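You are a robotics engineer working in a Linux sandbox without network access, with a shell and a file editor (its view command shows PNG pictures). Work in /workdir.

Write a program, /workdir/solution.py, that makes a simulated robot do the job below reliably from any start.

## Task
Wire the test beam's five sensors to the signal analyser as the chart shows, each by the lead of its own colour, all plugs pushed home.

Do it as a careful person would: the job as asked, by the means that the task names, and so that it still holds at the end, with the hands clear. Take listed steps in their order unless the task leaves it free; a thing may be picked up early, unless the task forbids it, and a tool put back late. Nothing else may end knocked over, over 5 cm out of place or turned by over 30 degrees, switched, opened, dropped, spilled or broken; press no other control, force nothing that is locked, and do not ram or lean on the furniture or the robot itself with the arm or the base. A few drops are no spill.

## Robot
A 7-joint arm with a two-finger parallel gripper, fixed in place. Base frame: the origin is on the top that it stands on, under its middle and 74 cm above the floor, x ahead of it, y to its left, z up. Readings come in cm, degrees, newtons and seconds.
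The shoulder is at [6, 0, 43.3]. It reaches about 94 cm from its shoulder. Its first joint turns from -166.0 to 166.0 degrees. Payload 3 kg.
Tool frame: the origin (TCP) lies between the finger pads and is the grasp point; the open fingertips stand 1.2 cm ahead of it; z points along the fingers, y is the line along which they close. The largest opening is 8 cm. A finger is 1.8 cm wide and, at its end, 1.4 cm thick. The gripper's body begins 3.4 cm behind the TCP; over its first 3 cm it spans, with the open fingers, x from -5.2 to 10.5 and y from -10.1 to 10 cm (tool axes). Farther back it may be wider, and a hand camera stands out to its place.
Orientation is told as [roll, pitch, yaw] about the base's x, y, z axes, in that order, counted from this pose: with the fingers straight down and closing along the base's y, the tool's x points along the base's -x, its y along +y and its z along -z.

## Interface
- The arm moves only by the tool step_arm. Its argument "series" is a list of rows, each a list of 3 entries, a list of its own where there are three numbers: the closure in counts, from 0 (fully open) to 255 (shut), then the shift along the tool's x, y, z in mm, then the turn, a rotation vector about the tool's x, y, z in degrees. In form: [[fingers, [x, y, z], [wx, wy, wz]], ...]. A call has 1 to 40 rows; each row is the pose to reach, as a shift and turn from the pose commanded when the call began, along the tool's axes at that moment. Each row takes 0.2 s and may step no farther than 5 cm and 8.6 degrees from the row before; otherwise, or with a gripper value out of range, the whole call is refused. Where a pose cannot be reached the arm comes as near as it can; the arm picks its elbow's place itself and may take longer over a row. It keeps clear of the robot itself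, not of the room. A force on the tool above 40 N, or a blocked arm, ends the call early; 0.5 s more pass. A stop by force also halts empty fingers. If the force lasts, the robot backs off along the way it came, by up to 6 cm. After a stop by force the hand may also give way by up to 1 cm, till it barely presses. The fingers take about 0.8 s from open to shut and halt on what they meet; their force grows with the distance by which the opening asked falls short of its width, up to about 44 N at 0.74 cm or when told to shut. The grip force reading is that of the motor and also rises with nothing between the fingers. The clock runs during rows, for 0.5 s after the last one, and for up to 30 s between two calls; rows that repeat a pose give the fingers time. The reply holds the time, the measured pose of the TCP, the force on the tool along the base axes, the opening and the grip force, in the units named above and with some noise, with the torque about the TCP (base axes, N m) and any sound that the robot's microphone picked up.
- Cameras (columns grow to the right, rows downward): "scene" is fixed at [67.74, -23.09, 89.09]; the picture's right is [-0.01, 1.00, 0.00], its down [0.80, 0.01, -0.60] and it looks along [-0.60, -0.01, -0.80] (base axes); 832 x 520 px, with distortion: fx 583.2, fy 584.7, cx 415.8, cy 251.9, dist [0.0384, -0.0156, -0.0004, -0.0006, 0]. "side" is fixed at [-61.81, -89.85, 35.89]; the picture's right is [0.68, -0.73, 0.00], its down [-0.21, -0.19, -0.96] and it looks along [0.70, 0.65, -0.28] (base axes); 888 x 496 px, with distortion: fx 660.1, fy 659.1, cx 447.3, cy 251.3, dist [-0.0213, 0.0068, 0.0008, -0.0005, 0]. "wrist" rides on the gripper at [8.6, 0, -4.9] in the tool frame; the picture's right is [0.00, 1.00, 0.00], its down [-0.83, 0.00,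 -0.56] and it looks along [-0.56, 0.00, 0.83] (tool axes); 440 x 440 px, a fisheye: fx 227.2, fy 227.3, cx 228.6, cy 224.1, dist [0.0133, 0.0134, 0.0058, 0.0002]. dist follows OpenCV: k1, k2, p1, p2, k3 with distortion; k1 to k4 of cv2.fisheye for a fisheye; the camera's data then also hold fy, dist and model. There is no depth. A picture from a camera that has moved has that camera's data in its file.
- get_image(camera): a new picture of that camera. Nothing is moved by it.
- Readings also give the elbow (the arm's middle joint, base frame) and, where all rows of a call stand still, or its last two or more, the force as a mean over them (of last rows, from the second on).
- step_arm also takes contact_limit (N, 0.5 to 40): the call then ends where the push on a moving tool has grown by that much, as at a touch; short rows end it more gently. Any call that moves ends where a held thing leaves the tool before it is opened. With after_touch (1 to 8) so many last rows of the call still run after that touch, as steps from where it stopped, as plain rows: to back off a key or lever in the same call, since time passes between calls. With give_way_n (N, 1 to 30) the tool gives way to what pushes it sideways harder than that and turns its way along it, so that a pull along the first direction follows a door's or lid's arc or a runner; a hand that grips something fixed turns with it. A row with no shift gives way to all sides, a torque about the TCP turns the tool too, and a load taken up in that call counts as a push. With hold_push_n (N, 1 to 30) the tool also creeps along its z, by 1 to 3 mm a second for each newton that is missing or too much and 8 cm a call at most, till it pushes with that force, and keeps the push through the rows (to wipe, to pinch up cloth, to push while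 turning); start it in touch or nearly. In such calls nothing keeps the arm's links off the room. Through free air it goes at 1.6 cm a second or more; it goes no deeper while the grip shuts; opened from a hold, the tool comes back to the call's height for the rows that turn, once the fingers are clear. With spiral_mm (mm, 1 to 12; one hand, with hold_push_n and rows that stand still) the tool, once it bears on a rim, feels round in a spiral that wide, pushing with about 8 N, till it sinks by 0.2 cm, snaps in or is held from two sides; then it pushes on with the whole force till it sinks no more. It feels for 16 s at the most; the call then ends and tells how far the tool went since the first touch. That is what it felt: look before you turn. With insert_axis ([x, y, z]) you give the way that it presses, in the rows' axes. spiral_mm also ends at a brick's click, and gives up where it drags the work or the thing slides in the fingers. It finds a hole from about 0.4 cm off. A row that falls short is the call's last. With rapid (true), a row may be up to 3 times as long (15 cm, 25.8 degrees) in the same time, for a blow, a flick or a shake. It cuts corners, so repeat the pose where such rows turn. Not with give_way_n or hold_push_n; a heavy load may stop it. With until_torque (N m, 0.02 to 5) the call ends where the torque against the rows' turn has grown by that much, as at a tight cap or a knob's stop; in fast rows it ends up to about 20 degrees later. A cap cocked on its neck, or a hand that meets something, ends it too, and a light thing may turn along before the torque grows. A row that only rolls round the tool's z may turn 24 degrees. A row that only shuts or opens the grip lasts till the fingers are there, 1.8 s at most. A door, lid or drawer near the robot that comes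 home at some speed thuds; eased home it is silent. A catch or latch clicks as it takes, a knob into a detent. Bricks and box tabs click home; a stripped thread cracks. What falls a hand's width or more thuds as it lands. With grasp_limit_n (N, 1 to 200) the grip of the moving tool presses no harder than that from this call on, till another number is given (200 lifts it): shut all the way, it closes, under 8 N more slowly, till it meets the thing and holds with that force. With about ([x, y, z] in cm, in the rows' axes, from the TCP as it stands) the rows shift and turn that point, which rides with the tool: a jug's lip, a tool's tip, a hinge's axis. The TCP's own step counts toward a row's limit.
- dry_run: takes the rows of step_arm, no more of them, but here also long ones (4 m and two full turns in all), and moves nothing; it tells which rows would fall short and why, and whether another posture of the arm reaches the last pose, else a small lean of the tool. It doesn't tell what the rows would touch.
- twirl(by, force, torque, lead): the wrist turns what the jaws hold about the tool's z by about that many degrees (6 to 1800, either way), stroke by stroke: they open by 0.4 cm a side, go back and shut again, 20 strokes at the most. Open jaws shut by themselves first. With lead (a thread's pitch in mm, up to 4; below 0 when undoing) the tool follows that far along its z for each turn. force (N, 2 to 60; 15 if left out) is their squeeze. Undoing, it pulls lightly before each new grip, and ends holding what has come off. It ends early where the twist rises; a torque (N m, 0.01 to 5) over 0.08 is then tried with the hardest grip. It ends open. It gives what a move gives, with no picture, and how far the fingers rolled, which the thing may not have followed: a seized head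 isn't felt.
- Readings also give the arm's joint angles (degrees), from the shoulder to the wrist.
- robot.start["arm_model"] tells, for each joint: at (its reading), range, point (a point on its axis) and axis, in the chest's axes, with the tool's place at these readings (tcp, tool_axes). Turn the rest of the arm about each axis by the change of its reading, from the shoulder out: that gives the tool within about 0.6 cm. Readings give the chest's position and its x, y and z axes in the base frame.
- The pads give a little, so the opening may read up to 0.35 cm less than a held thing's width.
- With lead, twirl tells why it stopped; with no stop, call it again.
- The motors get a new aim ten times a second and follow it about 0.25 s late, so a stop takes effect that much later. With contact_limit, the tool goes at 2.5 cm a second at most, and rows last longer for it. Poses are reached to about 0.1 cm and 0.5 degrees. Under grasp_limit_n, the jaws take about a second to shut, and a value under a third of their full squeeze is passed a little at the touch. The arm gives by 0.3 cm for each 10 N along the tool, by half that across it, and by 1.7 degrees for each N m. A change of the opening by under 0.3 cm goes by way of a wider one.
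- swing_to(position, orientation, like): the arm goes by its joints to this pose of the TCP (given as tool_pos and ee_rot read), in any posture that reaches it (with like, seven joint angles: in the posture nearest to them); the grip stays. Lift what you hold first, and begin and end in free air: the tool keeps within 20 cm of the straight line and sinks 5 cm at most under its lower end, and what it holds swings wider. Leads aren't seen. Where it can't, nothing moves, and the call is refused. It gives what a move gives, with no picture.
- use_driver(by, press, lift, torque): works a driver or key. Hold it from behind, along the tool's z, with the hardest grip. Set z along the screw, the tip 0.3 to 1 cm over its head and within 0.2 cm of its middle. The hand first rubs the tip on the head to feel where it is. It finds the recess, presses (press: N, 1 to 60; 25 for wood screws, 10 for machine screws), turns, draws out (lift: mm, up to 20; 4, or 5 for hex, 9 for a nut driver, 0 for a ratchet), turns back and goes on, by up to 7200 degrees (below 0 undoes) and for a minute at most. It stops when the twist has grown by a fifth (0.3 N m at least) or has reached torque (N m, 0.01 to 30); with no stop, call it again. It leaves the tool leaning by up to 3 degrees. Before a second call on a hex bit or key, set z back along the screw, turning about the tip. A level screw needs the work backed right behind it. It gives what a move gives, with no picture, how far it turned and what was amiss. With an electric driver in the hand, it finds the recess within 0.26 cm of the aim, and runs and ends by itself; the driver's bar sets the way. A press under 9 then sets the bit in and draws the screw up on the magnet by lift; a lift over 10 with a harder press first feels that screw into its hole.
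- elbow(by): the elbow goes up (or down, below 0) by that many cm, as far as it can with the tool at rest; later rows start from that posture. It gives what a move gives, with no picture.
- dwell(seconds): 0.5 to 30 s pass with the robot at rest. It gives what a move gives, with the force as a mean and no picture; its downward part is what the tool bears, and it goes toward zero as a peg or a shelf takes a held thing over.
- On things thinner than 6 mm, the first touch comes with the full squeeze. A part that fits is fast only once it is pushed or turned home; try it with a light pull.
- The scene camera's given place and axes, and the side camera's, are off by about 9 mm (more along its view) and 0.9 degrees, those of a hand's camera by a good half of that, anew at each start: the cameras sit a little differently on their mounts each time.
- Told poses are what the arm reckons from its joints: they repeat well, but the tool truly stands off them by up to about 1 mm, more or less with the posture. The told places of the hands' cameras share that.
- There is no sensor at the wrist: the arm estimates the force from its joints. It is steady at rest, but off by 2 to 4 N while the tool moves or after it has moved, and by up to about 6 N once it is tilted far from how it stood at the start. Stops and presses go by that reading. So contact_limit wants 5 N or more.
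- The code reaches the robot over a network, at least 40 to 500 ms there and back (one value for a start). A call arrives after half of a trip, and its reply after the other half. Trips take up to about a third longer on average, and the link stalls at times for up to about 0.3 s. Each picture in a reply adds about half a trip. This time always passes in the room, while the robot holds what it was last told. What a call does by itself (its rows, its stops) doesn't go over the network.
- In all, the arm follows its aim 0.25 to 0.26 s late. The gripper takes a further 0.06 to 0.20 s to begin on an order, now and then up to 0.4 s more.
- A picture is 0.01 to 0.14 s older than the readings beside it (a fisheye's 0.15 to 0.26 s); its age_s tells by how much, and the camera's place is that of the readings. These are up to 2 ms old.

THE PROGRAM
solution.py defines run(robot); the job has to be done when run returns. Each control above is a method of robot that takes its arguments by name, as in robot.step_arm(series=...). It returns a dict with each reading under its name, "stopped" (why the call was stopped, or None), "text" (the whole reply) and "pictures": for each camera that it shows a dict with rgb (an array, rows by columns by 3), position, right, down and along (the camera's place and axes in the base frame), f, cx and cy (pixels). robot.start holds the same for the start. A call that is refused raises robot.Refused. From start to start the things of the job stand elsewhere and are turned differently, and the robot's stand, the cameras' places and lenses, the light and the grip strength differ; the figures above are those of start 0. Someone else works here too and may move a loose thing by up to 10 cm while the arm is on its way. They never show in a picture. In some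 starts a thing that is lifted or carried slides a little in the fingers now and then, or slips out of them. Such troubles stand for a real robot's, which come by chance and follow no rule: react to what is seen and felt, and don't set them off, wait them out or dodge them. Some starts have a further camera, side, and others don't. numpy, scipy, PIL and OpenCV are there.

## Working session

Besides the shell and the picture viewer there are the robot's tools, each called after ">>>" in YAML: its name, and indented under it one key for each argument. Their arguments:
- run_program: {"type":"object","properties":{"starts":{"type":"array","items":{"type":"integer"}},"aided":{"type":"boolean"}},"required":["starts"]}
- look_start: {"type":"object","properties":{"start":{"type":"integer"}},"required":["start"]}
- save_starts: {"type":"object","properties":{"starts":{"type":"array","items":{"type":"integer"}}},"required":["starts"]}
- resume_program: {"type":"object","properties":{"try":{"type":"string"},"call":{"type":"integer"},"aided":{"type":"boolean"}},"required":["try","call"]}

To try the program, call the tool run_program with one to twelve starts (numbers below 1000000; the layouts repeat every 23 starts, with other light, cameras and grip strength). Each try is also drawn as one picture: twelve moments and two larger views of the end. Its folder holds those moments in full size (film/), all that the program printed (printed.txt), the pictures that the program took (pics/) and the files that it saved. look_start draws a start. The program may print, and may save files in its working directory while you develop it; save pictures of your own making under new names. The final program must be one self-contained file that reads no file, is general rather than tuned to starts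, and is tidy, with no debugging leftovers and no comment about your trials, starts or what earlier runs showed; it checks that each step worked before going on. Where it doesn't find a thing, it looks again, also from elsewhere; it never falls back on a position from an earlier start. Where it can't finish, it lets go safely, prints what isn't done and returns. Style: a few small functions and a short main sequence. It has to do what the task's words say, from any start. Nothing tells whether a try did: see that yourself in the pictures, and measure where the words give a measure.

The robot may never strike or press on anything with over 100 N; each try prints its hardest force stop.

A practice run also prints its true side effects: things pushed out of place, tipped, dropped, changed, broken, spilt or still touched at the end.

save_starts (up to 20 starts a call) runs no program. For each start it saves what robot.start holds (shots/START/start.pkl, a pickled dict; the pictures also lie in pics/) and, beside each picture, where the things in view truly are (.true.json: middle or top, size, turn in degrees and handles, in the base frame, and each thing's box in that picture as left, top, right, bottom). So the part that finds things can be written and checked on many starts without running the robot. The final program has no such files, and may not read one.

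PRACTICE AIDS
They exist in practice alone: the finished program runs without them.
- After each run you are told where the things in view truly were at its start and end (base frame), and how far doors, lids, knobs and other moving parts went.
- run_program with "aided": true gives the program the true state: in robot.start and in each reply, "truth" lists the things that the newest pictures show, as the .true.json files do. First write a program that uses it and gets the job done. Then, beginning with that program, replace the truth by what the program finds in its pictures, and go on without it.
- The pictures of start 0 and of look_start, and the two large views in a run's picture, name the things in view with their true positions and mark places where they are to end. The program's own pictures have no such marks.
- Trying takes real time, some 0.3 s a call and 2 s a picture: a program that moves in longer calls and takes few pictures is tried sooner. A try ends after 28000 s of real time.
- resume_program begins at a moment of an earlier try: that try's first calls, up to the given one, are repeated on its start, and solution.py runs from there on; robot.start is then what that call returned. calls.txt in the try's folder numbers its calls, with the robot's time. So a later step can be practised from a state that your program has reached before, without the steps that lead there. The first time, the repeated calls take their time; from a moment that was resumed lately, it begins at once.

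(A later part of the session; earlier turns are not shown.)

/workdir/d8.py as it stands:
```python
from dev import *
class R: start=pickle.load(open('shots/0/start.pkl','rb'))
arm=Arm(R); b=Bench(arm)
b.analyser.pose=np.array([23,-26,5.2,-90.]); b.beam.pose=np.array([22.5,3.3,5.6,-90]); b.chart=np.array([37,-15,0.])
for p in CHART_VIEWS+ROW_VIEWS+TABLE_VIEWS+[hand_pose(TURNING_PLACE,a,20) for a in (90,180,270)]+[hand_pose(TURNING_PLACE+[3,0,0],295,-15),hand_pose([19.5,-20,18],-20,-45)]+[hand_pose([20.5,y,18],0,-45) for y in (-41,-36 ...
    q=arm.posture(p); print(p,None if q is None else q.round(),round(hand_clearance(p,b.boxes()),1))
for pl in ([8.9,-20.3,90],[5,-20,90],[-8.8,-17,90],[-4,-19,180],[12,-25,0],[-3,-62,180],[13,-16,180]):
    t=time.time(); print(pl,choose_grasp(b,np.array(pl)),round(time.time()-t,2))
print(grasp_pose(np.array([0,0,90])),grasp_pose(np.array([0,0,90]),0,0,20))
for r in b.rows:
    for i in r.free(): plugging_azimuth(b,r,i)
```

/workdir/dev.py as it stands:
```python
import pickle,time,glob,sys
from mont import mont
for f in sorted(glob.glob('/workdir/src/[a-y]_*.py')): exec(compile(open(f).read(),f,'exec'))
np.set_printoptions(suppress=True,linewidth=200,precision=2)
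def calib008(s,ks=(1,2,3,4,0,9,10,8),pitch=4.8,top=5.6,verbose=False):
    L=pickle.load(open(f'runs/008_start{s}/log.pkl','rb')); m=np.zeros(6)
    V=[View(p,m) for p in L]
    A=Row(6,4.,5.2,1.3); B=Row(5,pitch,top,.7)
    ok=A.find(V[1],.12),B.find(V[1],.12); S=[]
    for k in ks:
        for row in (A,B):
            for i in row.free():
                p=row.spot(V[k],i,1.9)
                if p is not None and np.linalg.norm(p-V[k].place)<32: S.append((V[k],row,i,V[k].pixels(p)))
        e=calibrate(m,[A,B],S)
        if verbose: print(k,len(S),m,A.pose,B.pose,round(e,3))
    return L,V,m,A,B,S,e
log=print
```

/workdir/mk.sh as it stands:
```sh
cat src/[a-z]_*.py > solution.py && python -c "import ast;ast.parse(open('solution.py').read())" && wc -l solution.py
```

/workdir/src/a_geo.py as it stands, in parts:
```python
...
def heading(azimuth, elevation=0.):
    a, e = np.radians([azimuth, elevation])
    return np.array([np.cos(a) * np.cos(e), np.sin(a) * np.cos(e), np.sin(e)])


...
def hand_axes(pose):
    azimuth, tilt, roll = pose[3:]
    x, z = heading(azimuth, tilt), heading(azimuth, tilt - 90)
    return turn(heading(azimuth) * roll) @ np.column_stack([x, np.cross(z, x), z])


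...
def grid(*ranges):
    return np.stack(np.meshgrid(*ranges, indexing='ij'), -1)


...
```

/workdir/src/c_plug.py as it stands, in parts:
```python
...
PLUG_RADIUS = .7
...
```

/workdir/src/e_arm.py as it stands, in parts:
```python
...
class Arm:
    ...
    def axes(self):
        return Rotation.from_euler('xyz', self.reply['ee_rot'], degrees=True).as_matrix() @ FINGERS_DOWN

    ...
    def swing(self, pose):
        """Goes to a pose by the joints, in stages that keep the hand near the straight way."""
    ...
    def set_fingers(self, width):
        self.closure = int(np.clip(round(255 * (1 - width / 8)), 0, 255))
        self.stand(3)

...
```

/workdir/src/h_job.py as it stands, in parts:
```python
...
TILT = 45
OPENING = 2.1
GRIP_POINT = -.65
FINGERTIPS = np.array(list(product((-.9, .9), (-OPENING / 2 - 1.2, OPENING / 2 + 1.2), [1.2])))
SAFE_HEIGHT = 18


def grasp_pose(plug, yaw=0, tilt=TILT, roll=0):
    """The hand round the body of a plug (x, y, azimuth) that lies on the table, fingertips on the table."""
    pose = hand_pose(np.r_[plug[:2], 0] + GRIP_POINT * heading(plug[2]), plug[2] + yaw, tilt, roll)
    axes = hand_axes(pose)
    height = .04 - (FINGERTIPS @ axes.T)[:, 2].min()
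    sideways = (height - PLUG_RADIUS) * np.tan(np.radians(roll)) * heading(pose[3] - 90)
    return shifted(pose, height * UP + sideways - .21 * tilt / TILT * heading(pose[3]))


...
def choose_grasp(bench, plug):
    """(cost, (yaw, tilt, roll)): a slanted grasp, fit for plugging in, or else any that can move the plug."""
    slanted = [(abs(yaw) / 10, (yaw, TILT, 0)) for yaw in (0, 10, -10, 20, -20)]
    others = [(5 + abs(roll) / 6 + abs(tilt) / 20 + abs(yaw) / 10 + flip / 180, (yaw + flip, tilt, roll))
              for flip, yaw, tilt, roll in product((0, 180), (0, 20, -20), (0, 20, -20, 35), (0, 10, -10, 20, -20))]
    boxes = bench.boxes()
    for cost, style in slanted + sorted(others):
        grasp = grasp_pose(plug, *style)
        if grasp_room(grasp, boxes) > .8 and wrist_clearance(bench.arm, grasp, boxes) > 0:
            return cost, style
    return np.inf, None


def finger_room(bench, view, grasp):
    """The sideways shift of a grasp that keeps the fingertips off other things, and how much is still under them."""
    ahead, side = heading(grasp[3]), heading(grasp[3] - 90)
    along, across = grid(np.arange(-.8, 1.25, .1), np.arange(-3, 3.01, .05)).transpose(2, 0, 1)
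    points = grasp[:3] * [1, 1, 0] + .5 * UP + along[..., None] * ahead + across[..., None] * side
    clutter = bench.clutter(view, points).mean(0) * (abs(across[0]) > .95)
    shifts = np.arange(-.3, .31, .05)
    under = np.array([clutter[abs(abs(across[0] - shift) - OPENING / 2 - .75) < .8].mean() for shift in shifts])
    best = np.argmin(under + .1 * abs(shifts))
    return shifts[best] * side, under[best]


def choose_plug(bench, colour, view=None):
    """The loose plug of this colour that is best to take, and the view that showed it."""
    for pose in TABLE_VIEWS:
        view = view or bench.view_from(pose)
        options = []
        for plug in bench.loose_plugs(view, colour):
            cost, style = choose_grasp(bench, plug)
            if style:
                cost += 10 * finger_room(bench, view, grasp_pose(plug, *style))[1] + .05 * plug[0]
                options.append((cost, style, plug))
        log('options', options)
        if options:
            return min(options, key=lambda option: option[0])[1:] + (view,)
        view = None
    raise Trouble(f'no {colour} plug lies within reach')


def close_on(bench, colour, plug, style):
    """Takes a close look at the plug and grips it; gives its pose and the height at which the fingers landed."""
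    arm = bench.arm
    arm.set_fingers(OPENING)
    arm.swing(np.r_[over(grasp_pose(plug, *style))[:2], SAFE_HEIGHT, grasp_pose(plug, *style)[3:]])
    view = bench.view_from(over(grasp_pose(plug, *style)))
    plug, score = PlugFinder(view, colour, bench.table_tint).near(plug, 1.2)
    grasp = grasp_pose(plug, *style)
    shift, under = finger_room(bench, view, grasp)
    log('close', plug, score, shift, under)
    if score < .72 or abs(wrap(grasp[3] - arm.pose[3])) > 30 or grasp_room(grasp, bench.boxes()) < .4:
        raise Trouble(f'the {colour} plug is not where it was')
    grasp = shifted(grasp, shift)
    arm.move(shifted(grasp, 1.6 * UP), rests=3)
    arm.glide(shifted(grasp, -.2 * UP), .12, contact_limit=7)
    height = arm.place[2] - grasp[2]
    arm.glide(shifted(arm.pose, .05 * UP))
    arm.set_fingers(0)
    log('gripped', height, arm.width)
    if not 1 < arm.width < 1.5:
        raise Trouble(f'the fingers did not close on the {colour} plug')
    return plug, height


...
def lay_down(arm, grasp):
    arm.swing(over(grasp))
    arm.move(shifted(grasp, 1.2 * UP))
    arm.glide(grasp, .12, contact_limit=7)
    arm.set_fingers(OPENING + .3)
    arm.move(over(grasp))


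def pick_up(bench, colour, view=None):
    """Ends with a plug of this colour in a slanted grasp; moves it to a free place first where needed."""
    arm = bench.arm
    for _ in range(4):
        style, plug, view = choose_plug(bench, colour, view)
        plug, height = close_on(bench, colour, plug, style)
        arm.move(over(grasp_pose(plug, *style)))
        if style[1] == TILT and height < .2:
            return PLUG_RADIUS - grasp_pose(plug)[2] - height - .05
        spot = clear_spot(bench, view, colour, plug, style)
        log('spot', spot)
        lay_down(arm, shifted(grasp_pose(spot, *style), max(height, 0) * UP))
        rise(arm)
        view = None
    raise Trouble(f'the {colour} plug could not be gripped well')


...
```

```bash
cd /workdir/src && python - <<'E'
s=open('h_job.py').read()
s=s.replace("FINGERTIPS = np.array(list(product((-.9, .9), (-OPENING / 2 - 1.2, OPENING / 2 + 1.2), [1.2])))\n","")
s=s.replace('''def grasp_pose(''','''def opening(yaw):
    return OPENING + 2.6 * abs(np.sin(np.radians(yaw)))


def grasp_pose(''',1)
s=s.replace('''    axes = hand_axes(pose)
    height = .04 - (FINGERTIPS @ axes.T)[:, 2].min()
''','''    fingertips = np.array(list(product((-1, 1), (-1, 1), [1]))) * [.9, opening(yaw) / 2 + 1.2, 1.2]
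    height = .04 - (fingertips @ hand_axes(pose).T)[:, 2].min()
''')
s=s.replace('''    others = [(5 + abs(roll) / 6 + abs(tilt) / 20 + abs(yaw) / 10 + flip / 180, (yaw + flip, tilt, roll))
              for flip, yaw, tilt, roll in product((0, 180), (0, 20, -20), (0, 20, -20, 35), (0, 10, -10, 20, -20))]''','''    styles = product((0, 180), (0, 20, -20, 40, -40, 60, -60), (0, 20, -20, 40), (0, 10, -10))
    others = [(5 + abs(roll) / 5 + abs(tilt) / 40 + abs(yaw) / 15 + flip / 180, (yaw + flip, tilt, roll))
              for flip, yaw, tilt, roll in styles]''')
a=s.index('def finger_room'); b=s.index('def choose_plug')
s=s[:a]+'''def finger_room(bench, view, plug, style):
    """The sideways shift of a grasp that keeps the fingertips off other things, and how much is still under them."""
    grasp = grasp_pose(plug, *style)
    ahead, side = heading(grasp[3]), heading(grasp[3] - 90)
    along, across = grid(np.arange(-.8, 1.25, .1), np.arange(-4.5, 4.51, .05)).transpose(2, 0, 1)
    points = np.r_[grasp[:2], .5] + along[..., None] * ahead + across[..., None] * side
    foreign = np.abs((points[..., :2] - plug[:2]) @ heading(plug[2] + 90)[:2]) > PLUG_RADIUS + .25
    clutter = (bench.clutter(view, points) * foreign).mean(0)
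    shifts = np.arange(-.3, .31, .05)
    under = np.array([clutter[abs(abs(across[0] - shift) - opening(style[0]) / 2 - .75) < .8].mean()
                      for shift in shifts])
    best = np.argmin(under + .1 * abs(shifts))
    return shifts[best] * side, under[best]


'''+s[b:]
s=s.replace("finger_room(bench, view, grasp_pose(plug, *style))","finger_room(bench, view, plug, style)").replace("finger_room(bench, view, grasp)","finger_room(bench, view, plug, style)")
s=s.replace('''    arm.set_fingers(OPENING)
    arm.swing(np.r_[over''','''    arm.set_fingers(opening(style[0]))
    arm.swing(np.r_[over''')
s=s.replace("if not 1 < arm.width < 1.5:","if arm.width < .2:")
s=s.replace("    return plug, height\n","    return plug, height, style[1] == TILT and height < .2 and 1.15 < arm.width < 1.4\n")
s=s.replace("        plug, height = close_on(","        plug, height, well_held = close_on(").replace("        if style[1] == TILT and height < .2:\n            return PLUG","        if well_held:\n            return PLUG")
s=s.replace("    arm.set_fingers(OPENING + .3)\n","    arm.set_fingers(arm.width + 1.2)\n")
open('h_job.py','w').write(s)
E
cd /workdir; sh mk.sh; python d8.py | sed -n '24,30p'
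```

```text
928 solution.py
[ 23.8 -28.    7.4   0.  -45.    0. ] [ -38.   33.   -7.  139.  -36.   48. -190.] 1.9
[8.9, -20.3, 90] (8.666666666666666, (-40, 40, 0)) 0.06
[5, -20, 90] (0.0, (0, 45, 0)) 0.0
[-8.8, -17, 90] (0.0, (0, 45, 0)) 0.0
[-4, -19, 180] (10.0, (-60, 40, 0)) 0.07
[12, -25, 0] (1.0, (10, 45, 0)) 0.01
[-3, -62, 180] (0.0, (0, 45, 0)) 0.0
```

>>> run_program:
  starts: [0,2,5,12]
  aided: true

```text
start 0: the program ran to its end; ended at 749 s after 466 calls; force stops 0; side effects: hk green lead is still touched; picture: runs/009_start0/film.png
truly, at the start (base frame, cm): red lead middle [-7.1, -31.8, 0.3]; red plug middle [-8.8, -18.9, 0.7], turned 180.0 degrees; red plug middle [-4.8, -18.9, 0.7], turned 0.0 degrees; yellow lead middle [9.3, -60.9, 0.3]; yellow plug middle [-3.6, -62.9, 0.7], turned -90.0 degrees; yellow plug middle [-3.6, -58.9, 0.7], turned 90.0 degrees; green lead middle [0.0, -31.9, 0.3]; green plug middle [-2.0, -18.9, 0.7], turned 180.0 degrees; green plug middle [1.9, -18.9, 0.7], turned 0.0 degrees; blue lead middle [11.5, -51.8, 0.3]; blue plug middle [-1.1, -55.0, 0.7], turned -85.0 degrees; blue plug middle [-1.5, -51.0, 0.7], turned 96.0 degrees; white lead middle [7.1, -33.2, 0.3]; white plug middle [5.0, -20.2, 0.7], turned 180.0 degrees; white plug middle [8.9, -20.3, 0.7], turned 0.0 degrees
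truly, at the end (base frame, cm): red lead middle [20.0, -3.5, 10.2]; red plug middle [22.5, 13.0, 6.9], turned -92.0 degrees; red plug middle [23.0, -20.2, 6.5], turned 162.0 degrees; yellow lead middle [20.0, -8.0, 10.1]; yellow plug middle [22.5, 8.2, 6.9], turned -44.0 degrees; yellow plug middle [23.1, -24.2, 6.5], turned -177.0 degrees; green lead middle [16.8, -6.3, 10.2]; green plug middle [22.5, 3.4, 7.0], turned -166.0 degrees; green plug middle [23.0, -16.2, 6.5], turned 178.0 degrees; blue lead middle [20.1, -16.6, 9.8]; blue plug middle [22.4, -1.4, 7.0], turned -47.0 degrees; blue plug middle [23.4, -32.3, 6.5], turned 148.0 degrees; white lead middle [18.6, -16.0, 7.7]; white plug middle [23.2, -28.2, 6.5], turned 162.0 degrees; white plug middle [22.5, -6.2, 6.9], turned 14.0 degrees; signal analyser middle [23.2, -26.3, 2.6], turned -89.0 degrees
truly, parts that move: desk lamp switch slides from 0 (shut) to 2 (open) mm: -0 at the start, -0 to -0 on the way, -0 at the end

start 2: the program ran to its end; ended at 606 s after 401 calls; force stops 0; side effects: none; picture: runs/009_start2/film.png
truly, at the start (base frame, cm): red lead middle [-7.2, -32.1, 0.3]; red plug middle [-8.9, -19.2, 0.7], turned 180.0 degrees; red plug middle [-4.9, -19.2, 0.7], turned 0.0 degrees; yellow lead middle [15.2, -61.5, 0.3]; yellow plug middle [2.2, -63.1, 0.7], turned -92.0 degrees; yellow plug middle [2.4, -59.1, 0.7], turned 88.0 degrees; green lead middle [0.0, -31.9, 0.3]; green plug middle [-2.0, -18.9, 0.7], turned 180.0 degrees; green plug middle [1.9, -18.9, 0.7], turned 0.0 degrees; blue lead middle [11.9, -52.9, 0.3]; blue plug middle [-0.9, -55.0, 0.7], turned -89.0 degrees; blue plug middle [-1.0, -51.1, 0.7], turned 91.0 degrees;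 white lead middle [7.1, -31.8, 0.3]; white plug middle [4.8, -18.9, 0.7], turned 180.0 degrees; white plug middle [8.8, -18.9, 0.7], turned 0.0 degrees; signal analyser middle [22.7, -25.5, 2.6], turned -89.0 degrees
truly, at the end (base frame, cm): red lead middle [4.7, -23.1, 3.7]; red plug middle [-14.3, -30.7, -4.5], turned 177.0 degrees; red plug middle [22.5, -19.6, 6.5], turned 163.0 degrees; yellow lead middle [31.1, -27.4, 3.5]; yellow plug middle [22.6, -23.6, 6.5], turned -178.0 degrees; yellow plug middle [41.6, -44.5, 0.7], turned 46.0 degrees; green lead middle [13.2, -16.3, 5.4]; green plug middle [-3.0, -14.8, 0.7], turned 63.0 degrees; green plug middle [22.4, -15.6, 6.5], turned -180.0 degrees; blue lead middle [11.8, -52.6, 0.3]; blue plug middle [-1.0, -53.3, 0.7], turned -92.0 degrees; blue plug middle [-0.9, -51.8, 0.7], turned 91.0 degrees; white lead middle [14.8, -29.2, 5.2]; white plug middle [22.7, -27.6, 6.5], turned 170.0 degrees; white plug middle [9.2, -18.4, 0.7], turned -180.0 degrees; signal analyser middle [22.7, -25.5, 2.6], turned -89.0 degrees
truly, parts that move: desk lamp switch slides from 0 (shut) to 2 (open) mm: -0 at the start, -0 to -0 on the way, -0 at the end

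start 5: the program ran to its end; ended at 739 s after 437 calls; force stops 0; side effects: none; picture: runs/009_start5/film.png
truly, at the start (base frame, cm): red lead middle [-7.1, -31.8, 0.3]; red plug middle [-8.8, -18.9, 0.7], turned 180.0 degrees; red plug middle [-4.8, -18.9, 0.7], turned 0.0 degrees; yellow lead middle [9.3, -60.9, 0.3]; yellow plug middle [-3.6, -62.9, 0.7], turned -90.0 degrees; yellow plug middle [-3.6, -58.9, 0.7], turned 90.0 degrees; green lead middle [0.0, -31.9, 0.3]; green plug middle [-2.0, -18.9, 0.7], turned 180.0 degrees; green plug middle [1.9, -18.9, 0.7], turned 0.0 degrees; blue lead middle [18.6, -48.3, 0.3]; blue plug middle [7.8, -55.5, 0.7], turned -65.0 degrees; blue plug middle [6.1, -51.9, 0.7], turned 115.0 degrees; white lead middle [7.1, -31.8, 0.3]; white plug middle [4.8, -18.9, 0.7], turned 180.0 degrees; white plug middle [8.8, -18.9, 0.7], turned 0.0 degrees; signal analyser middle [22.3, -23.8, 2.6], turned -90.0 degrees
truly, at the end (base frame, cm): red lead middle [4.3, -21.4, 3.8]; red plug middle [-14.3, -28.8, -5.0], turned -179.0 degrees; red plug middle [22.3, -17.8, 6.5], turned 171.0 degrees; yellow lead middle [19.2, -6.7, 8.3]; yellow plug middle [21.8, 8.3, 7.0], turned -43.0 degrees; yellow plug middle [22.4, -21.7, 6.6], turned -179.0 degrees; green lead middle [16.3, -24.6, 5.3]; green plug middle [7.6, -20.7, 0.7], turned 13.0 degrees; green plug middle [22.3, -13.7, 6.5], turned -178.0 degrees; blue lead middle [20.5, -16.4, 9.3]; blue plug middle [22.4, -33.8, 6.6], turned 179.0 degrees; blue plug middle [22.4, -1.3, 6.9], turned 30.0 degrees; white lead middle [15.1, -26.1, 4.4]; white plug middle [22.4, -25.7, 6.5], turned 170.0 degrees; white plug middle [15.1, -12.4, 0.7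], turned 176.0 degrees; signal analyser middle [22.3, -23.8, 2.6], turned -90.0 degrees
truly, parts that move: desk lamp switch slides from 0 (shut) to 2 (open) mm: -0 at the start, -0 to -0 on the way, -0 at the end

start 12: the program ran to its end; ended at 2 s after 1 calls; force stops 0; side effects: none; picture: runs/009_start12/film.png
truly, at the start (base frame, cm): red lead middle [-7.1, -31.8, 0.3]; red plug middle [-8.8, -18.9, 0.7], turned 180.0 degrees; red plug middle [-4.8, -18.9, 0.7], turned 0.0 degrees; yellow lead middle [9.3, -60.9, 0.3]; yellow plug middle [-3.6, -62.9, 0.7], turned -90.0 degrees; yellow plug middle [-3.6, -58.9, 0.7], turned 90.0 degrees; green lead middle [0.0, -31.9, 0.3]; green plug middle [-2.0, -18.9, 0.7], turned 180.0 degrees; green plug middle [1.9, -18.9, 0.7], turned 0.0 degrees; blue lead middle [11.5, -51.8, 0.3]; blue plug middle [-1.0, -55.1, 0.7], turned -84.0 degrees; blue plug middle [-1.5, -51.2, 0.7], turned 96.0 degrees; white lead middle [7.1, -31.8, 0.3]; white plug middle [4.8, -18.9, 0.7], turned 180.0 degrees; white plug middle [8.8, -18.9, 0.7], turned 0.0 degrees
truly, at the end (base frame, cm): red lead middle [-7.1, -31.8, 0.3]; red plug middle [-8.8, -18.9, 0.7], turned 180.0 degrees; red plug middle [-4.8, -18.9, 0.7], turned 0.0 degrees; yellow lead middle [9.3, -60.9, 0.3]; yellow plug middle [-3.6, -62.9, 0.7], turned -90.0 degrees; yellow plug middle [-3.6, -58.9, 0.7], turned 90.0 degrees; green lead middle [0.0, -31.9, 0.3]; green plug middle [-2.0, -18.9, 0.7], turned 180.0 degrees; green plug middle [1.9, -18.9, 0.7], turned 0.0 degrees; blue lead middle [11.5, -51.8, 0.3]; blue plug middle [-1.0, -55.1, 0.7], turned -84.0 degrees; blue plug middle [-1.5, -51.2, 0.7], turned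 96.0 degrees; white lead middle [7.1, -31.8, 0.3]; white plug middle [4.8, -18.9, 0.7], turned 180.0 degrees; white plug middle [8.8, -18.9, 0.7], turned 0.0 degrees; signal analyser middle [22.3, -25.3, 2.6], turned -94.0 degrees
```

```bash
cd /workdir; cut -c1-230 runs/009_start0/log.txt; tail -12 runs/009_start12/log.txt; cat runs/009_start12/moves.txt
```

```text
[20 c15 p4] chart [ 38.41  -7.44 -11.12] [2 3 1 5 4] [0.9  0.9  0.91 0.87 0.9 ] [0.73 0.72 0.65 0.83 0.72]
[34 c24 p6] survey [ 0.23 -0.53  0.1  -0.27  0.3   0.03] [ 23.15 -26.23   5.26 -88.49] [ 22.43   3.46   5.71 -89.95] [ 38.41  -7.44 -11.12] {'red': 1, 'yellow': 2, 'green': 0, 'blue': 4, 'white': 3} {'red': 0, 'yellow': 1, 'green'
[41 c28 p7] === white 3
[41 c28 p7] plugs white [array([  8.82, -20.35,  90.75,   0.9 ]), array([  4.87, -20.32,  90.75,   0.89]), array([ -5.4 , -63.07, 182.25,   0.63]), array([ -5.43, -59.05, 176.25,   0.63]), array([ -2.58, -55.17, 165.75,   0.6 ]), 
[41 c28 p7] options [(9.142488232354319, (-40, 40, 0), array([  8.82, -20.35,  90.75])), (0.40776052474975255, (0, 45, 0), array([  4.87, -20.32,  90.75]))]
[48 c33 p8] close [  4.92 -20.2   90.  ] 0.93 [0.1 0.  0. ] 0.04
[56 c37 p8] gripped -0.01 1.26
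[59 c40 p9] azimuth -15 1.35
[72 c48 p10] socket [ 23.21 -28.23   5.26] [-0.01  0.08  0.  ]
[80 c51 p10] pushed [ 0.1  -0.05 -1.04] [-0.4, 2.7, 1.4] True
[88 c58 p11] === white 4
[94 c62 p12] plugs white [array([  6.32, -19.85, 123.  ,   0.88]), array([ 11.35, -29.1 , 120.  ,   0.66]), array([ 14.5 , -32.9 , 319.5 ,   0.65]), array([ -5.38, -63.02, 181.5 ,   0.63]), array([ -5.38, -59.2 , 192.  ,   0.63]),
[94 c62 p12] options [(7.972886059284207, (0, 20, -10), array([  6.32, -19.85, 123.  ]))]
[103 c67 p13] close [  6.32 -19.9  124.5 ] 0.94 [-0. -0. -0.] 0.0
[111 c71 p13] gripped 0.02 1.22
[112 c72 p13] spot [ 12.   -25.    27.55]
[131 c83 p14] plugs white [array([  6.27, -20.52, 105.  ,   0.89]), array([ 13.17, -32.87, 321.  ,   0.66]), array([ -5.4 , -63.12, 183.  ,   0.62]), array([ -5.43, -59.12, 183.  ,   0.62]), array([ -2.58, -55.17, 165.75,   0.6 ])
[131 c83 p14] options [(8.817964200191197, (180, -20, 10), array([  6.27, -20.52, 105.  ]))]
[142 c89 p15] close [  6.12 -20.12 105.  ] 0.86 [ 0.  0. -0.] 0.02
[150 c93 p15] gripped 0.02 1.25
[152 c94 p15] spot [  6.   -20.5   56.63]
[169 c103 p16] plugs white [array([  5.75, -20.57,  90.  ,   0.89]), array([ 12.65, -34.57, 330.  ,   0.66]), array([  9.95, -32.62, 315.  ,   0.65]), array([ -5.4 , -63.12, 186.  ,   0.63]), array([ -5.43, -59.12, 181.5 ,   0.62]
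[169 c103 p16] options [(0.2968913152813876, (0, 45, 0), array([  5.75, -20.57,  90.  ]))]
[175 c108 p17] close [  5.8  -20.42  89.25] 0.93 [-0.  0. -0.] 0.0
[184 c112 p17] gripped -0.02 1.26
[187 c115 p18] azimuth 0 1.5
[201 c124 p19] socket [22.44 -6.14  5.71] [-0.02 -0.01  0.  ]
[209 c127 p19] pushed [ 0.09 -0.03 -0.81] [2.9, 2.0, 0.9] True
[219 c135 p20] === green 0
[225 c139 p21] plugs green [array([ -2.05, -18.42,  93.  ,   0.83]), array([  1.6 , -18.35,  95.25,   0.82])]
[225 c139 p21] options [(1.3603773927688578, (0, 45, 0), array([ -2.05, -18.42,  93.  ])), (0.2772623765468569, (0, 45, 0), array([  1.6 , -18.35,  95.25]))]
[231 c144 p22] close [  1.67 -18.8   93.  ] 0.92 [-0. -0. -0.] 0.03
[240 c148 p22] gripped -0.03 1.26
[243 c151 p23] azimuth 0 1.5
[256 c160 p24] socket [ 22.89 -16.24   5.26] [-0.    0.05  0.  ]
[265 c163 p24] pushed [ 0.06 -0.02 -1.13] [-1.5, 2.2, 0.0] True
[275 c171 p25] === green 2
[281 c175 p26] plugs green [array([ -1.85, -33.17, 201.  ,   0.87]), array([ 16.85, -21.07, 319.5 ,   0.63]), array([17.72, -7.82, 33.  ,  0.57])]
[281 c175 p26] options [(-0.068016323000195, (0, 45, 0), array([ -1.85, -33.17, 201.  ]))]
[288 c180 p27] close [ -1.83 -33.1  203.25] 0.91 [ 0. -0. -0.] 0.0
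[297 c184 p27] gripped -0.06 1.26
[300 c187 p28] azimuth 0 1.5
[312 c194 p29] socket [22.43  3.46  5.71] [ 0. -0.  0.]
[321 c197 p29] pushed [ 0.06 -0.04 -1.18] [-2.6, -0.1, 1.1] True
[332 c206 p30] === red 1
[338 c210 p31] plugs red [array([ -5.08, -18.32,  92.25,   0.79]), array([ -8.93, -18.35,  94.5 ,   0.78])]
[338 c210 p31] options [(-0.09801787495613262, (0, 45, 0), array([ -5.08, -18.32,  92.25])), (0.5026738262176504, (0, 45, 0), array([ -8.93, -18.35,  94.5 ]))]
[345 c216 p32] close [ -5.03 -18.77  89.25] 0.91 [-0.  0. -0.] 0.0
[354 c220 p32] gripped -0.02 1.28
[356 c223 p33] azimuth -15 0.6
[371 c231 p34] socket [ 23.   -20.24   5.26] [-0.02  0.07  0.  ]
[379 c234 p34] pushed [ 0.05 -0.03 -1.15] [0.2, 0.2, 0.9] True
[387 c241 p35] === red 0
[393 c245 p36] plugs red [array([ -5.53, -27.75, 207.75,   0.85]), array([ 9.4 , -6.05, 96.  ,  0.57])]
[393 c245 p36] options [(1.741803146079181, (-20, 45, 0), array([ -5.53, -27.75, 207.75]))]
[400 c250 p37] close [ -5.43 -27.72 210.  ] 0.92 [ 0. -0. -0.] 0.0
[409 c254 p37] gripped -0.04 1.26
[411 c257 p38] azimuth 0 1.5
[427 c266 p39] socket [22.43 13.06  5.71] [ 0.01 -0.01  0.  ]
[435 c269 p39] pushed [ 0.1  -0.03 -1.22] [-0.5, 2.0, 0.5] True
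[447 c278 p40] === yellow 2
[453 c282 p41] plugs yellow [array([ -3.8 , -58.92, 183.  ,   0.85]), array([ -3.78, -62.85, 183.75,   0.81])]
[453 c282 p41] options [(-0.04494460165500841, (0, 45, 0), array([ -3.8 , -58.92, 183.  ])), (0.19815871000289717, (0, 45, 0), array([ -3.78, -62.85, 183.75]))]
[460 c287 p42] close [ -3.68 -58.87 180.  ] 0.93 [-0. -0. -0.] 0.0
[468 c291 p42] gripped -0.05 1.26
[471 c294 p43] azimuth 0 0.1
[483 c302 p44] socket [ 23.1  -24.23   5.26] [0.01 0.01 0.  ]
[492 c305 p44] pushed [ 0.06  0.01 -1.09] [-1.6, 1.3, 1.3] True
[500 c312 p45] === yellow 1
[506 c316 p46] plugs yellow [array([  4.42, -55.87, 245.25,   0.86])]
[506 c316 p46] options [(3.2011172199249236, (-10, 45, 0), array([  4.42, -55.87, 245.25]))]
[516 c321 p47] close [  4.45 -55.57 244.5 ] 0.92 [ 0. -0. -0.] 0.16
[524 c325 p47] gripped 0.26 1.25
[526 c326 p47] spot [  0.   -44.5  153.98]
[539 c335 p48] plugs yellow [array([  0.92, -42.7 , 213.  ,   0.91])]
[539 c335 p48] options [(0.04855707391164921, (0, 45, 0), array([  0.92, -42.7 , 213.  ]))]
[546 c340 p49] close [  0.95 -42.62 213.  ] 0.93 [ 0. -0. -0.] 0.0
[554 c344 p49] gripped -0.02 1.26
[557 c347 p50] azimuth 0 0.9
[572 c355 p51] socket [22.43  8.26  5.71] [ 0.   -0.04  0.  ]
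[581 c358 p51] pushed [ 0.11  0.   -1.25] [-2.3, 2.3, -0.2] True
[593 c367 p52] === blue 4
[599 c371 p53] plugs blue [array([ -1.3 , -44.47, 162.75,   0.92]), array([ -0.08, -54.77, 189.75,   0.89]), array([ -3.03, -75.47, 185.25,   0.68]), array([-14.55, -75.57, 318.  ,   0.57]), array([-12.33, -66.92, 100.5 ,   0.56])
[599 c371 p53] options [(-0.0544382292404795, (0, 45, 0), array([ -1.3 , -44.47, 162.75])), (0.6532332563400243, (0, 45, 0), array([ -0.08, -54.77, 189.75]))]
[605 c376 p54] close [ -1.23 -44.45 162.75] 0.94 [-0. -0. -0.] 0.0
[614 c380 p54] gripped -0.02 1.28
[616 c383 p55] azimuth -30 1.2
[627 c390 p56] socket [ 23.31 -32.23   5.26] [-0.02  0.05  0.  ]
[636 c393 p56] pushed [ 0.08 -0.02 -1.16] [-1.8, 0.9, -1.8] True
[644 c400 p57] === blue 3
[650 c404 p58] plugs blue [array([  3.4 , -53.1 , 241.5 ,   0.89]), array([ -3.08, -75.62, 190.5 ,   0.69]), array([-14.4 , -75.45, 315.  ,   0.57]), array([ 27.2 , -23.37,  15.  ,   0.56]), array([-12.35, -66.82, 100.5 ,   0.56])
[650 c404 p58] options [(1.6849937868118254, (-10, 45, 0), array([  3.4, -53.1, 241.5]))]
[659 c409 p59] close [  3.42 -52.87 240.75] 0.94 [ 0. -0. -0.] 0.0
[668 c413 p59] gripped -0.05 1.26
[670 c416 p60] azimuth 0 0.9
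[670 c417 p60] TROUBLE it found no way there; nothing moved
[686 c425 p60] === blue 3
[689 c428 p61] plugs blue [array([  1.97, -37.97, 204.  ,   0.93]), array([ -2.95, -75.57, 189.75,   0.69]), array([ 19.22, -14.85, 144.  ,   0.64]), array([-14.45, -75.5 , 319.5 ,   0.58]), array([ 17.1 , -15.15,  53.25,   0.57])
[689 c428 p61] options [(0.09874999999999702, (0, 45, 0), array([  1.97, -37.97, 204.  ]))]
[696 c433 p62] close [  1.97 -37.92 204.  ] 0.94 [ 0. -0. -0.] 0.0
[704 c437 p62] gripped -0.03 1.26
[707 c440 p63] azimuth 0 0.9
[720 c447 p64] socket [22.44 -1.34  5.71] [ 0.01 -0.01  0.  ]
[728 c450 p64] pushed [ 0.06 -0.02 -1.17] [-1.6, 1.2, 0.8] True
[748 c466 p67] real 2025.87
    self.find_rows()
    ~~~~~~~~~~~~~~^^
  File "solution.py", line 579, in find_rows
    view = self.view_from(pose)
  File "solution.py", line 562, in view_from
    self.arm.swing(pose)
    ~~~~~~~~~~~~~~^^^^^^
  File "solution.py", line 447, in swing
    raise Trouble('a pose is out of reach')
<run_path>.Trouble: a pose is out of reach

[2 c1 p0] real 1.75
1 swing_to  2.1 [-3.02, -28.93, 26.71] [-0.1, 11.6, -2.0] [-0.3, -0.2, -0.2] 8.0 [-80, -28, -30, 172, -43, 38, -70]  
```

View /workdir/runs/009_start0/film.png

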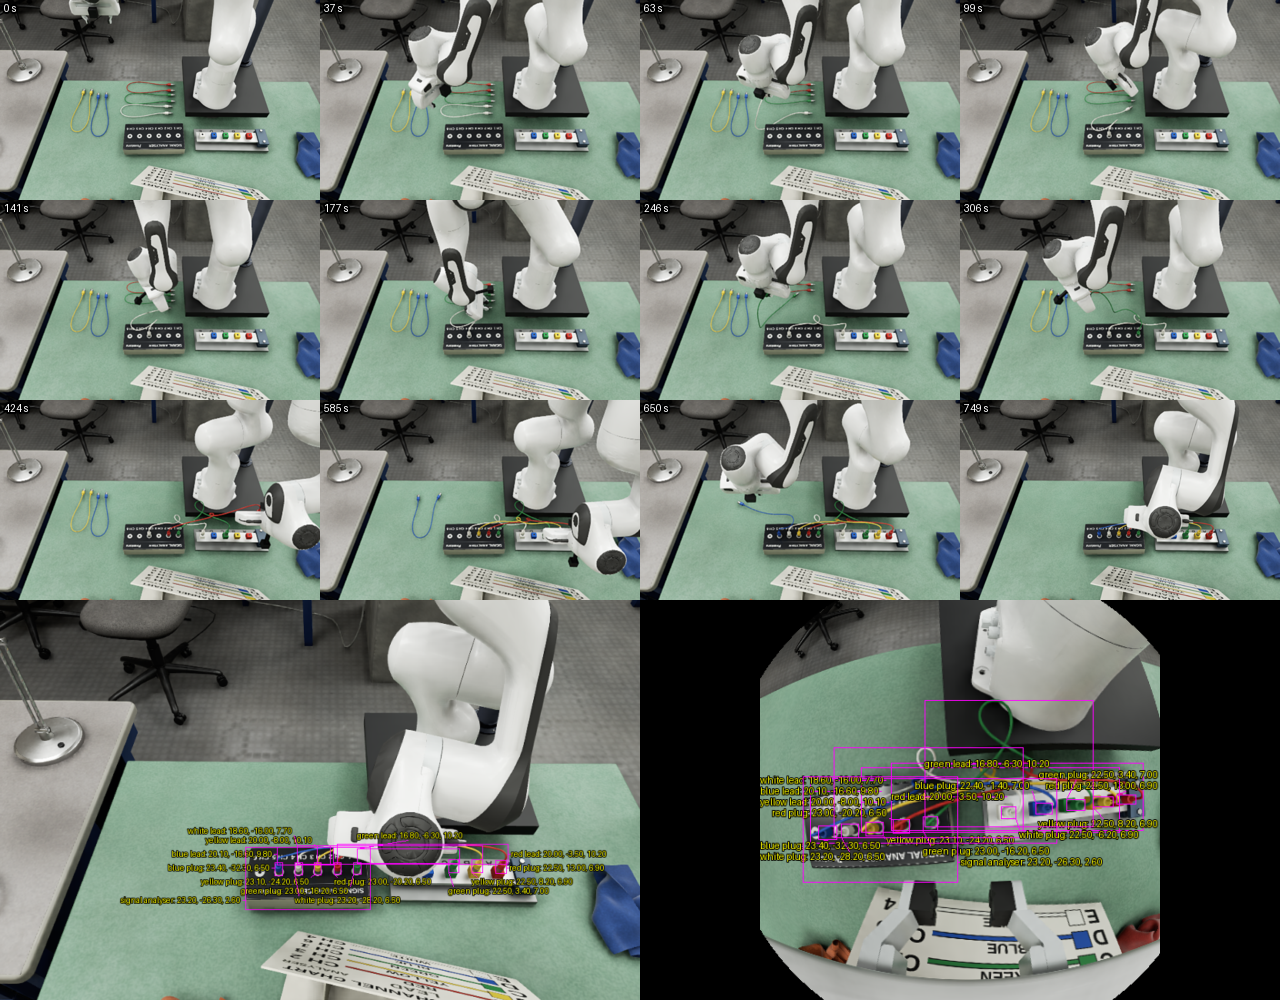

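```bash
cd /workdir; ls; ls runs; wc -l src/*.py; cat src/a_geo.py src/b_sock.py
```

```text
arm0.py
base.py
d1.py
d2.py
d3.py
d4.py
d5.py
d6.py
d7.py
d8.py
dev.py
e1.py
m1.py
m2.py
mk.sh
mont.py
pics
runs
shots
solution.py
src
start0
t1.py
t2.py
t3.py
v
v1.py
v2.py
003_start0
004_start0
005_start0
006_start0
007_start0
008_start1
008_start17
008_start18
008_start3
008_start7
008_start8
009_start0
009_start12
009_start2
009_start5
  135 src/a_geo.py
   86 src/b_sock.py
   78 src/c_plug.py
   82 src/d_chart.py
  101 src/e_arm.py
   59 src/f_room.py
   88 src/g_bench.py
  267 src/h_job.py
   32 src/z_dev.py
  928 total
"""Wires the test beam's five sensors to the signal analyser as the chart shows.

Lengths are in cm and in the base frame unless a comment says otherwise; angles are in degrees.
"""
from itertools import combinations, product

import cv2
import numpy as np
from scipy.ndimage import maximum_filter
from scipy.optimize import least_squares, linear_sum_assignment
from scipy.spatial.transform import Rotation

UP = np.array([0., 0., 1.])
FINGERS_DOWN = np.diag([-1., 1., -1.])


class Trouble(Exception):
    """A step did not work."""


# ---------------------------------------------------------------- geometry

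def unit(v):
    v = np.asarray(v, float)
    return v / np.linalg.norm(v, axis=-1, keepdims=True)


def turn(vector):
    """The rotation matrix of a rotation vector."""
    return cv2.Rodrigues(np.radians(np.asarray(vector, float)))[0]


def turn_between(a, b):
    """The rotation vector, in the axes a, that leads to the axes b."""
    return Rotation.from_matrix(a.T @ b).as_rotvec(degrees=True)


def heading(azimuth, elevation=0.):
    a, e = np.radians([azimuth, elevation])
    return np.array([np.cos(a) * np.cos(e), np.sin(a) * np.cos(e), np.sin(e)])


def azimuth_of(v):
    return np.degrees(np.arctan2(v[1], v[0]))


def wrap(angle, middle=0.):
    return (angle - middle + 180) % 360 - 180 + middle


def hand_pose(place, azimuth, tilt, roll=0.):
    """The hand's camera side faces the azimuth and is raised by the tilt; it rolls about that heading."""
    return np.r_[place, azimuth, tilt, roll].astype(float)


def hand_axes(pose):
    azimuth, tilt, roll = pose[3:]
    x, z = heading(azimuth, tilt), heading(azimuth, tilt - 90)
    return turn(heading(azimuth) * roll) @ np.column_stack([x, np.cross(z, x), z])


def shifted(pose, by):
    return pose + np.r_[by, 0, 0, 0]


def grid(*ranges):
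    return np.stack(np.meshgrid(*ranges, indexing='ij'), -1)


# ---------------------------------------------------------------- pictures

CAMERA_PLACE = np.array([8.6, 0., -4.9])
CAMERA_AXES = turn([0, -34.2, 0]) @ turn([0, 0, 90])


class View:
    """A picture of the hand camera; `mount` is the shared correction of that camera's seat."""

    def __init__(self, picture, mount):
        self.rgb = np.asarray(picture['rgb'], np.float32)
        self.mount = mount
        self.focal = np.array([picture['f'], picture['fy']])
        self.middle = np.array([picture['cx'], picture['cy']])
        self.lens = np.r_[picture['dist'][3::-1], 1.]
        self.told_place = np.array(picture['position'], float)
        self.told_axes = np.column_stack([picture['right'], picture['down'], picture['along']])

    @property
    def place(self):
        return self.told_place + self.told_axes @ self.mount[:3]

    def pixels(self, points):
        local = (points - self.place) @ self.told_axes @ turn(self.mount[3:])
        radius = np.hypot(local[..., 0], local[..., 1]) + 1e-9
        angle = np.arctan2(radius, local[..., 2])
        scale = angle * np.polyval(self.lens, angle ** 2) / radius
        return local[..., :2] * scale[..., None] * self.focal + self.middle

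    def sample(self, points, image=None):
        """The picture's values (or those of an image derived from it) at a grid of points."""
        where = self.pixels(points).astype(np.float32)
        return cv2.remap(self.rgb if image is None else image, where, None, cv2.INTER_LINEAR)


def level_grid(middle, half, step):
    """Points of a level rectangle round `middle`."""
    x, y = (np.arange(-h, h + step / 2, step) for h in np.broadcast_to(half, 2))
    return grid(x, y, [0.])[:, :, 0] + middle


def blur(image, sigma):
    return cv2.GaussianBlur(image, (0, 0), sigma)


def correlate(image, kernel):
    return cv2.filter2D(image, -1, kernel.astype(np.float32), borderType=cv2.BORDER_REPLICATE)


def peaks(score, spacing, least):
    found = np.argwhere((score == maximum_filter(score, spacing)) & (score > least))
    return [tuple(index) for index in found]


def climb(score, start, span, rounds):
    """A narrowing grid search for the best pose; `score` rates an array of poses."""
    best, offsets = np.asarray(start, float), grid(*[np.linspace(-1, 1, 5)] * len(start)).reshape(-1, len(start))
    for level in range(rounds):
        poses = best + offsets * span * .5 ** level
        scores = score(poses)
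        best = poses[scores.argmax()]
    return best, scores.max()


def ramp(value, zero, one):
    return np.clip((value - zero) / (one - zero), 0, 1)


# ---------------------------------------------------------------- sockets

def round_marks(view, middle, half, radius):
    """Centres and roundness of the rings and discs on a level surface round `middle`."""
    step = radius / 10
    points = level_grid(middle, np.add(half, radius), step)
    gx, gy = np.gradient(blur(view.sample(points), .7), axis=(0, 1))
    xx, xy, yy = ((a * b).sum(2) for a, b in ((gx, gx), (gx, gy), (gy, gy)))
    damping = 1 / np.sqrt(xx + yy + 9)
    xx, xy, yy = xx * damping, xy * damping, yy * damping
    u, v = np.mgrid[-10:11, -10:11]
    disc, twice = (np.hypot(u, v) <= 10) * 1., 2 * np.arctan2(v, u)
    radial = correlate(xx - yy, disc * np.cos(twice)) + correlate(2 * xy, disc * np.sin(twice))
    lopsided = np.hypot(correlate(xx - yy, disc), correlate(2 * xy, disc))
    score = (radial - .5 * lopsided) / correlate(xx + yy + .5, disc)
    marks = []
    for i, j in peaks(score[10:-10, 10:-10], 15, .65):
        window = np.s_[i:i + 21, j:j + 21]
        tensor = np.stack([xx[window], xy[window], xy[window], yy[window]], -1).reshape(-1, 2, 2)
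        shift = meeting_point(tensor, np.column_stack([u.ravel(), v.ravel()]))
        marks.append((points[i + 10, j + 10] + step * np.r_[shift, 0], score[i + 10, j + 10]))
    return marks


def meeting_point(tensor, pixels):
    """Where the gradients of a round mark point; those of stray edges are given no weight."""
    strength = np.trace(tensor, axis1=1, axis2=2) + 1e-9
    across = strength[:, None, None] * np.eye(2) - tensor
    centre = np.zeros(2)
    for _ in range(5):
        arm = pixels - centre
        miss = np.einsum('ni,nij,nj->n', arm, across, arm) / strength
        weighted = across * (np.exp(-miss / 6) * (np.linalg.norm(arm, axis=1) < 9.5))[:, None, None]
        centre = np.linalg.solve(weighted.sum(0) + 1e-6 * np.eye(2), np.einsum('nij,nj->i', weighted, pixels))
    return centre


class Row:
    """A row of sockets; they count from the left as seen from the robot."""

    def __init__(self, count, pitch, top, mark_radius):
        self.count, self.pitch, self.top, self.mark_radius = count, pitch, top, mark_radius
        self.pose = None
        self.filled = {}

    def socket(self, index):
        return self.pose[:3] + heading(self.pose[3]) * self.pitch * (index - (self.count - 1) / 2)

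    def free(self):
        return [index for index in range(self.count) if index not in self.filled]

    def find(self, view, tolerance):
        """Looks for the pattern of the empty sockets anywhere before the camera."""
        marks = round_marks(view, np.r_[view.place[:2], self.top], 34, self.mark_radius)
        slots = np.array(self.free())
        share = (slots - slots[0]) / max(np.ptp(slots), 1)
        places = np.array([place for place, _ in marks])
        best = .75
        for first, last in combinations(sorted(places, key=lambda p: -p[1]), 2):
            if abs(np.linalg.norm(last - first) / max(np.ptp(slots), .1) / self.pitch - 1) < tolerance:
                gaps = np.linalg.norm((first + np.outer(share, last - first))[:, None] - places, axis=2)
                score = np.mean([marks[gap.argmin()][1] * (gap.min() < .3) for gap in gaps])
                if score > best:
                    middle = first + (last - first) * ((self.count - 1) / 2 - slots[0]) / np.ptp(slots)
                    best, self.pose = score, np.r_[middle, azimuth_of(last - first)]
        return best > .75

    def spot(self, view, index, within):
        """Where the view shows this empty socket, or None."""
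        marks = round_marks(view, self.socket(index), within, self.mark_radius)
        return max(marks, key=lambda mark: mark[1])[0] if marks else None


def calibrate(mount, rows, sightings):
    """Fits the camera's seat and the rows' poses to (view, row, index, pixel) sightings."""
    def misses(values):
        mount[:] = values[:6]
        for row, pose in zip(rows, values[6:].reshape(-1, 4)):
            row.pose = pose
        errors = [view.pixels(row.socket(index)) - pixel for view, row, index, pixel in sightings]
        return np.concatenate(errors + [mount / 3, [3 * (row.pose[2] - row.top) for row in rows]])

    fit = least_squares(misses, np.concatenate([mount] + [row.pose for row in rows]), loss='soft_l1', f_scale=.5)
    return np.median(np.abs(misses(fit.x)))
```

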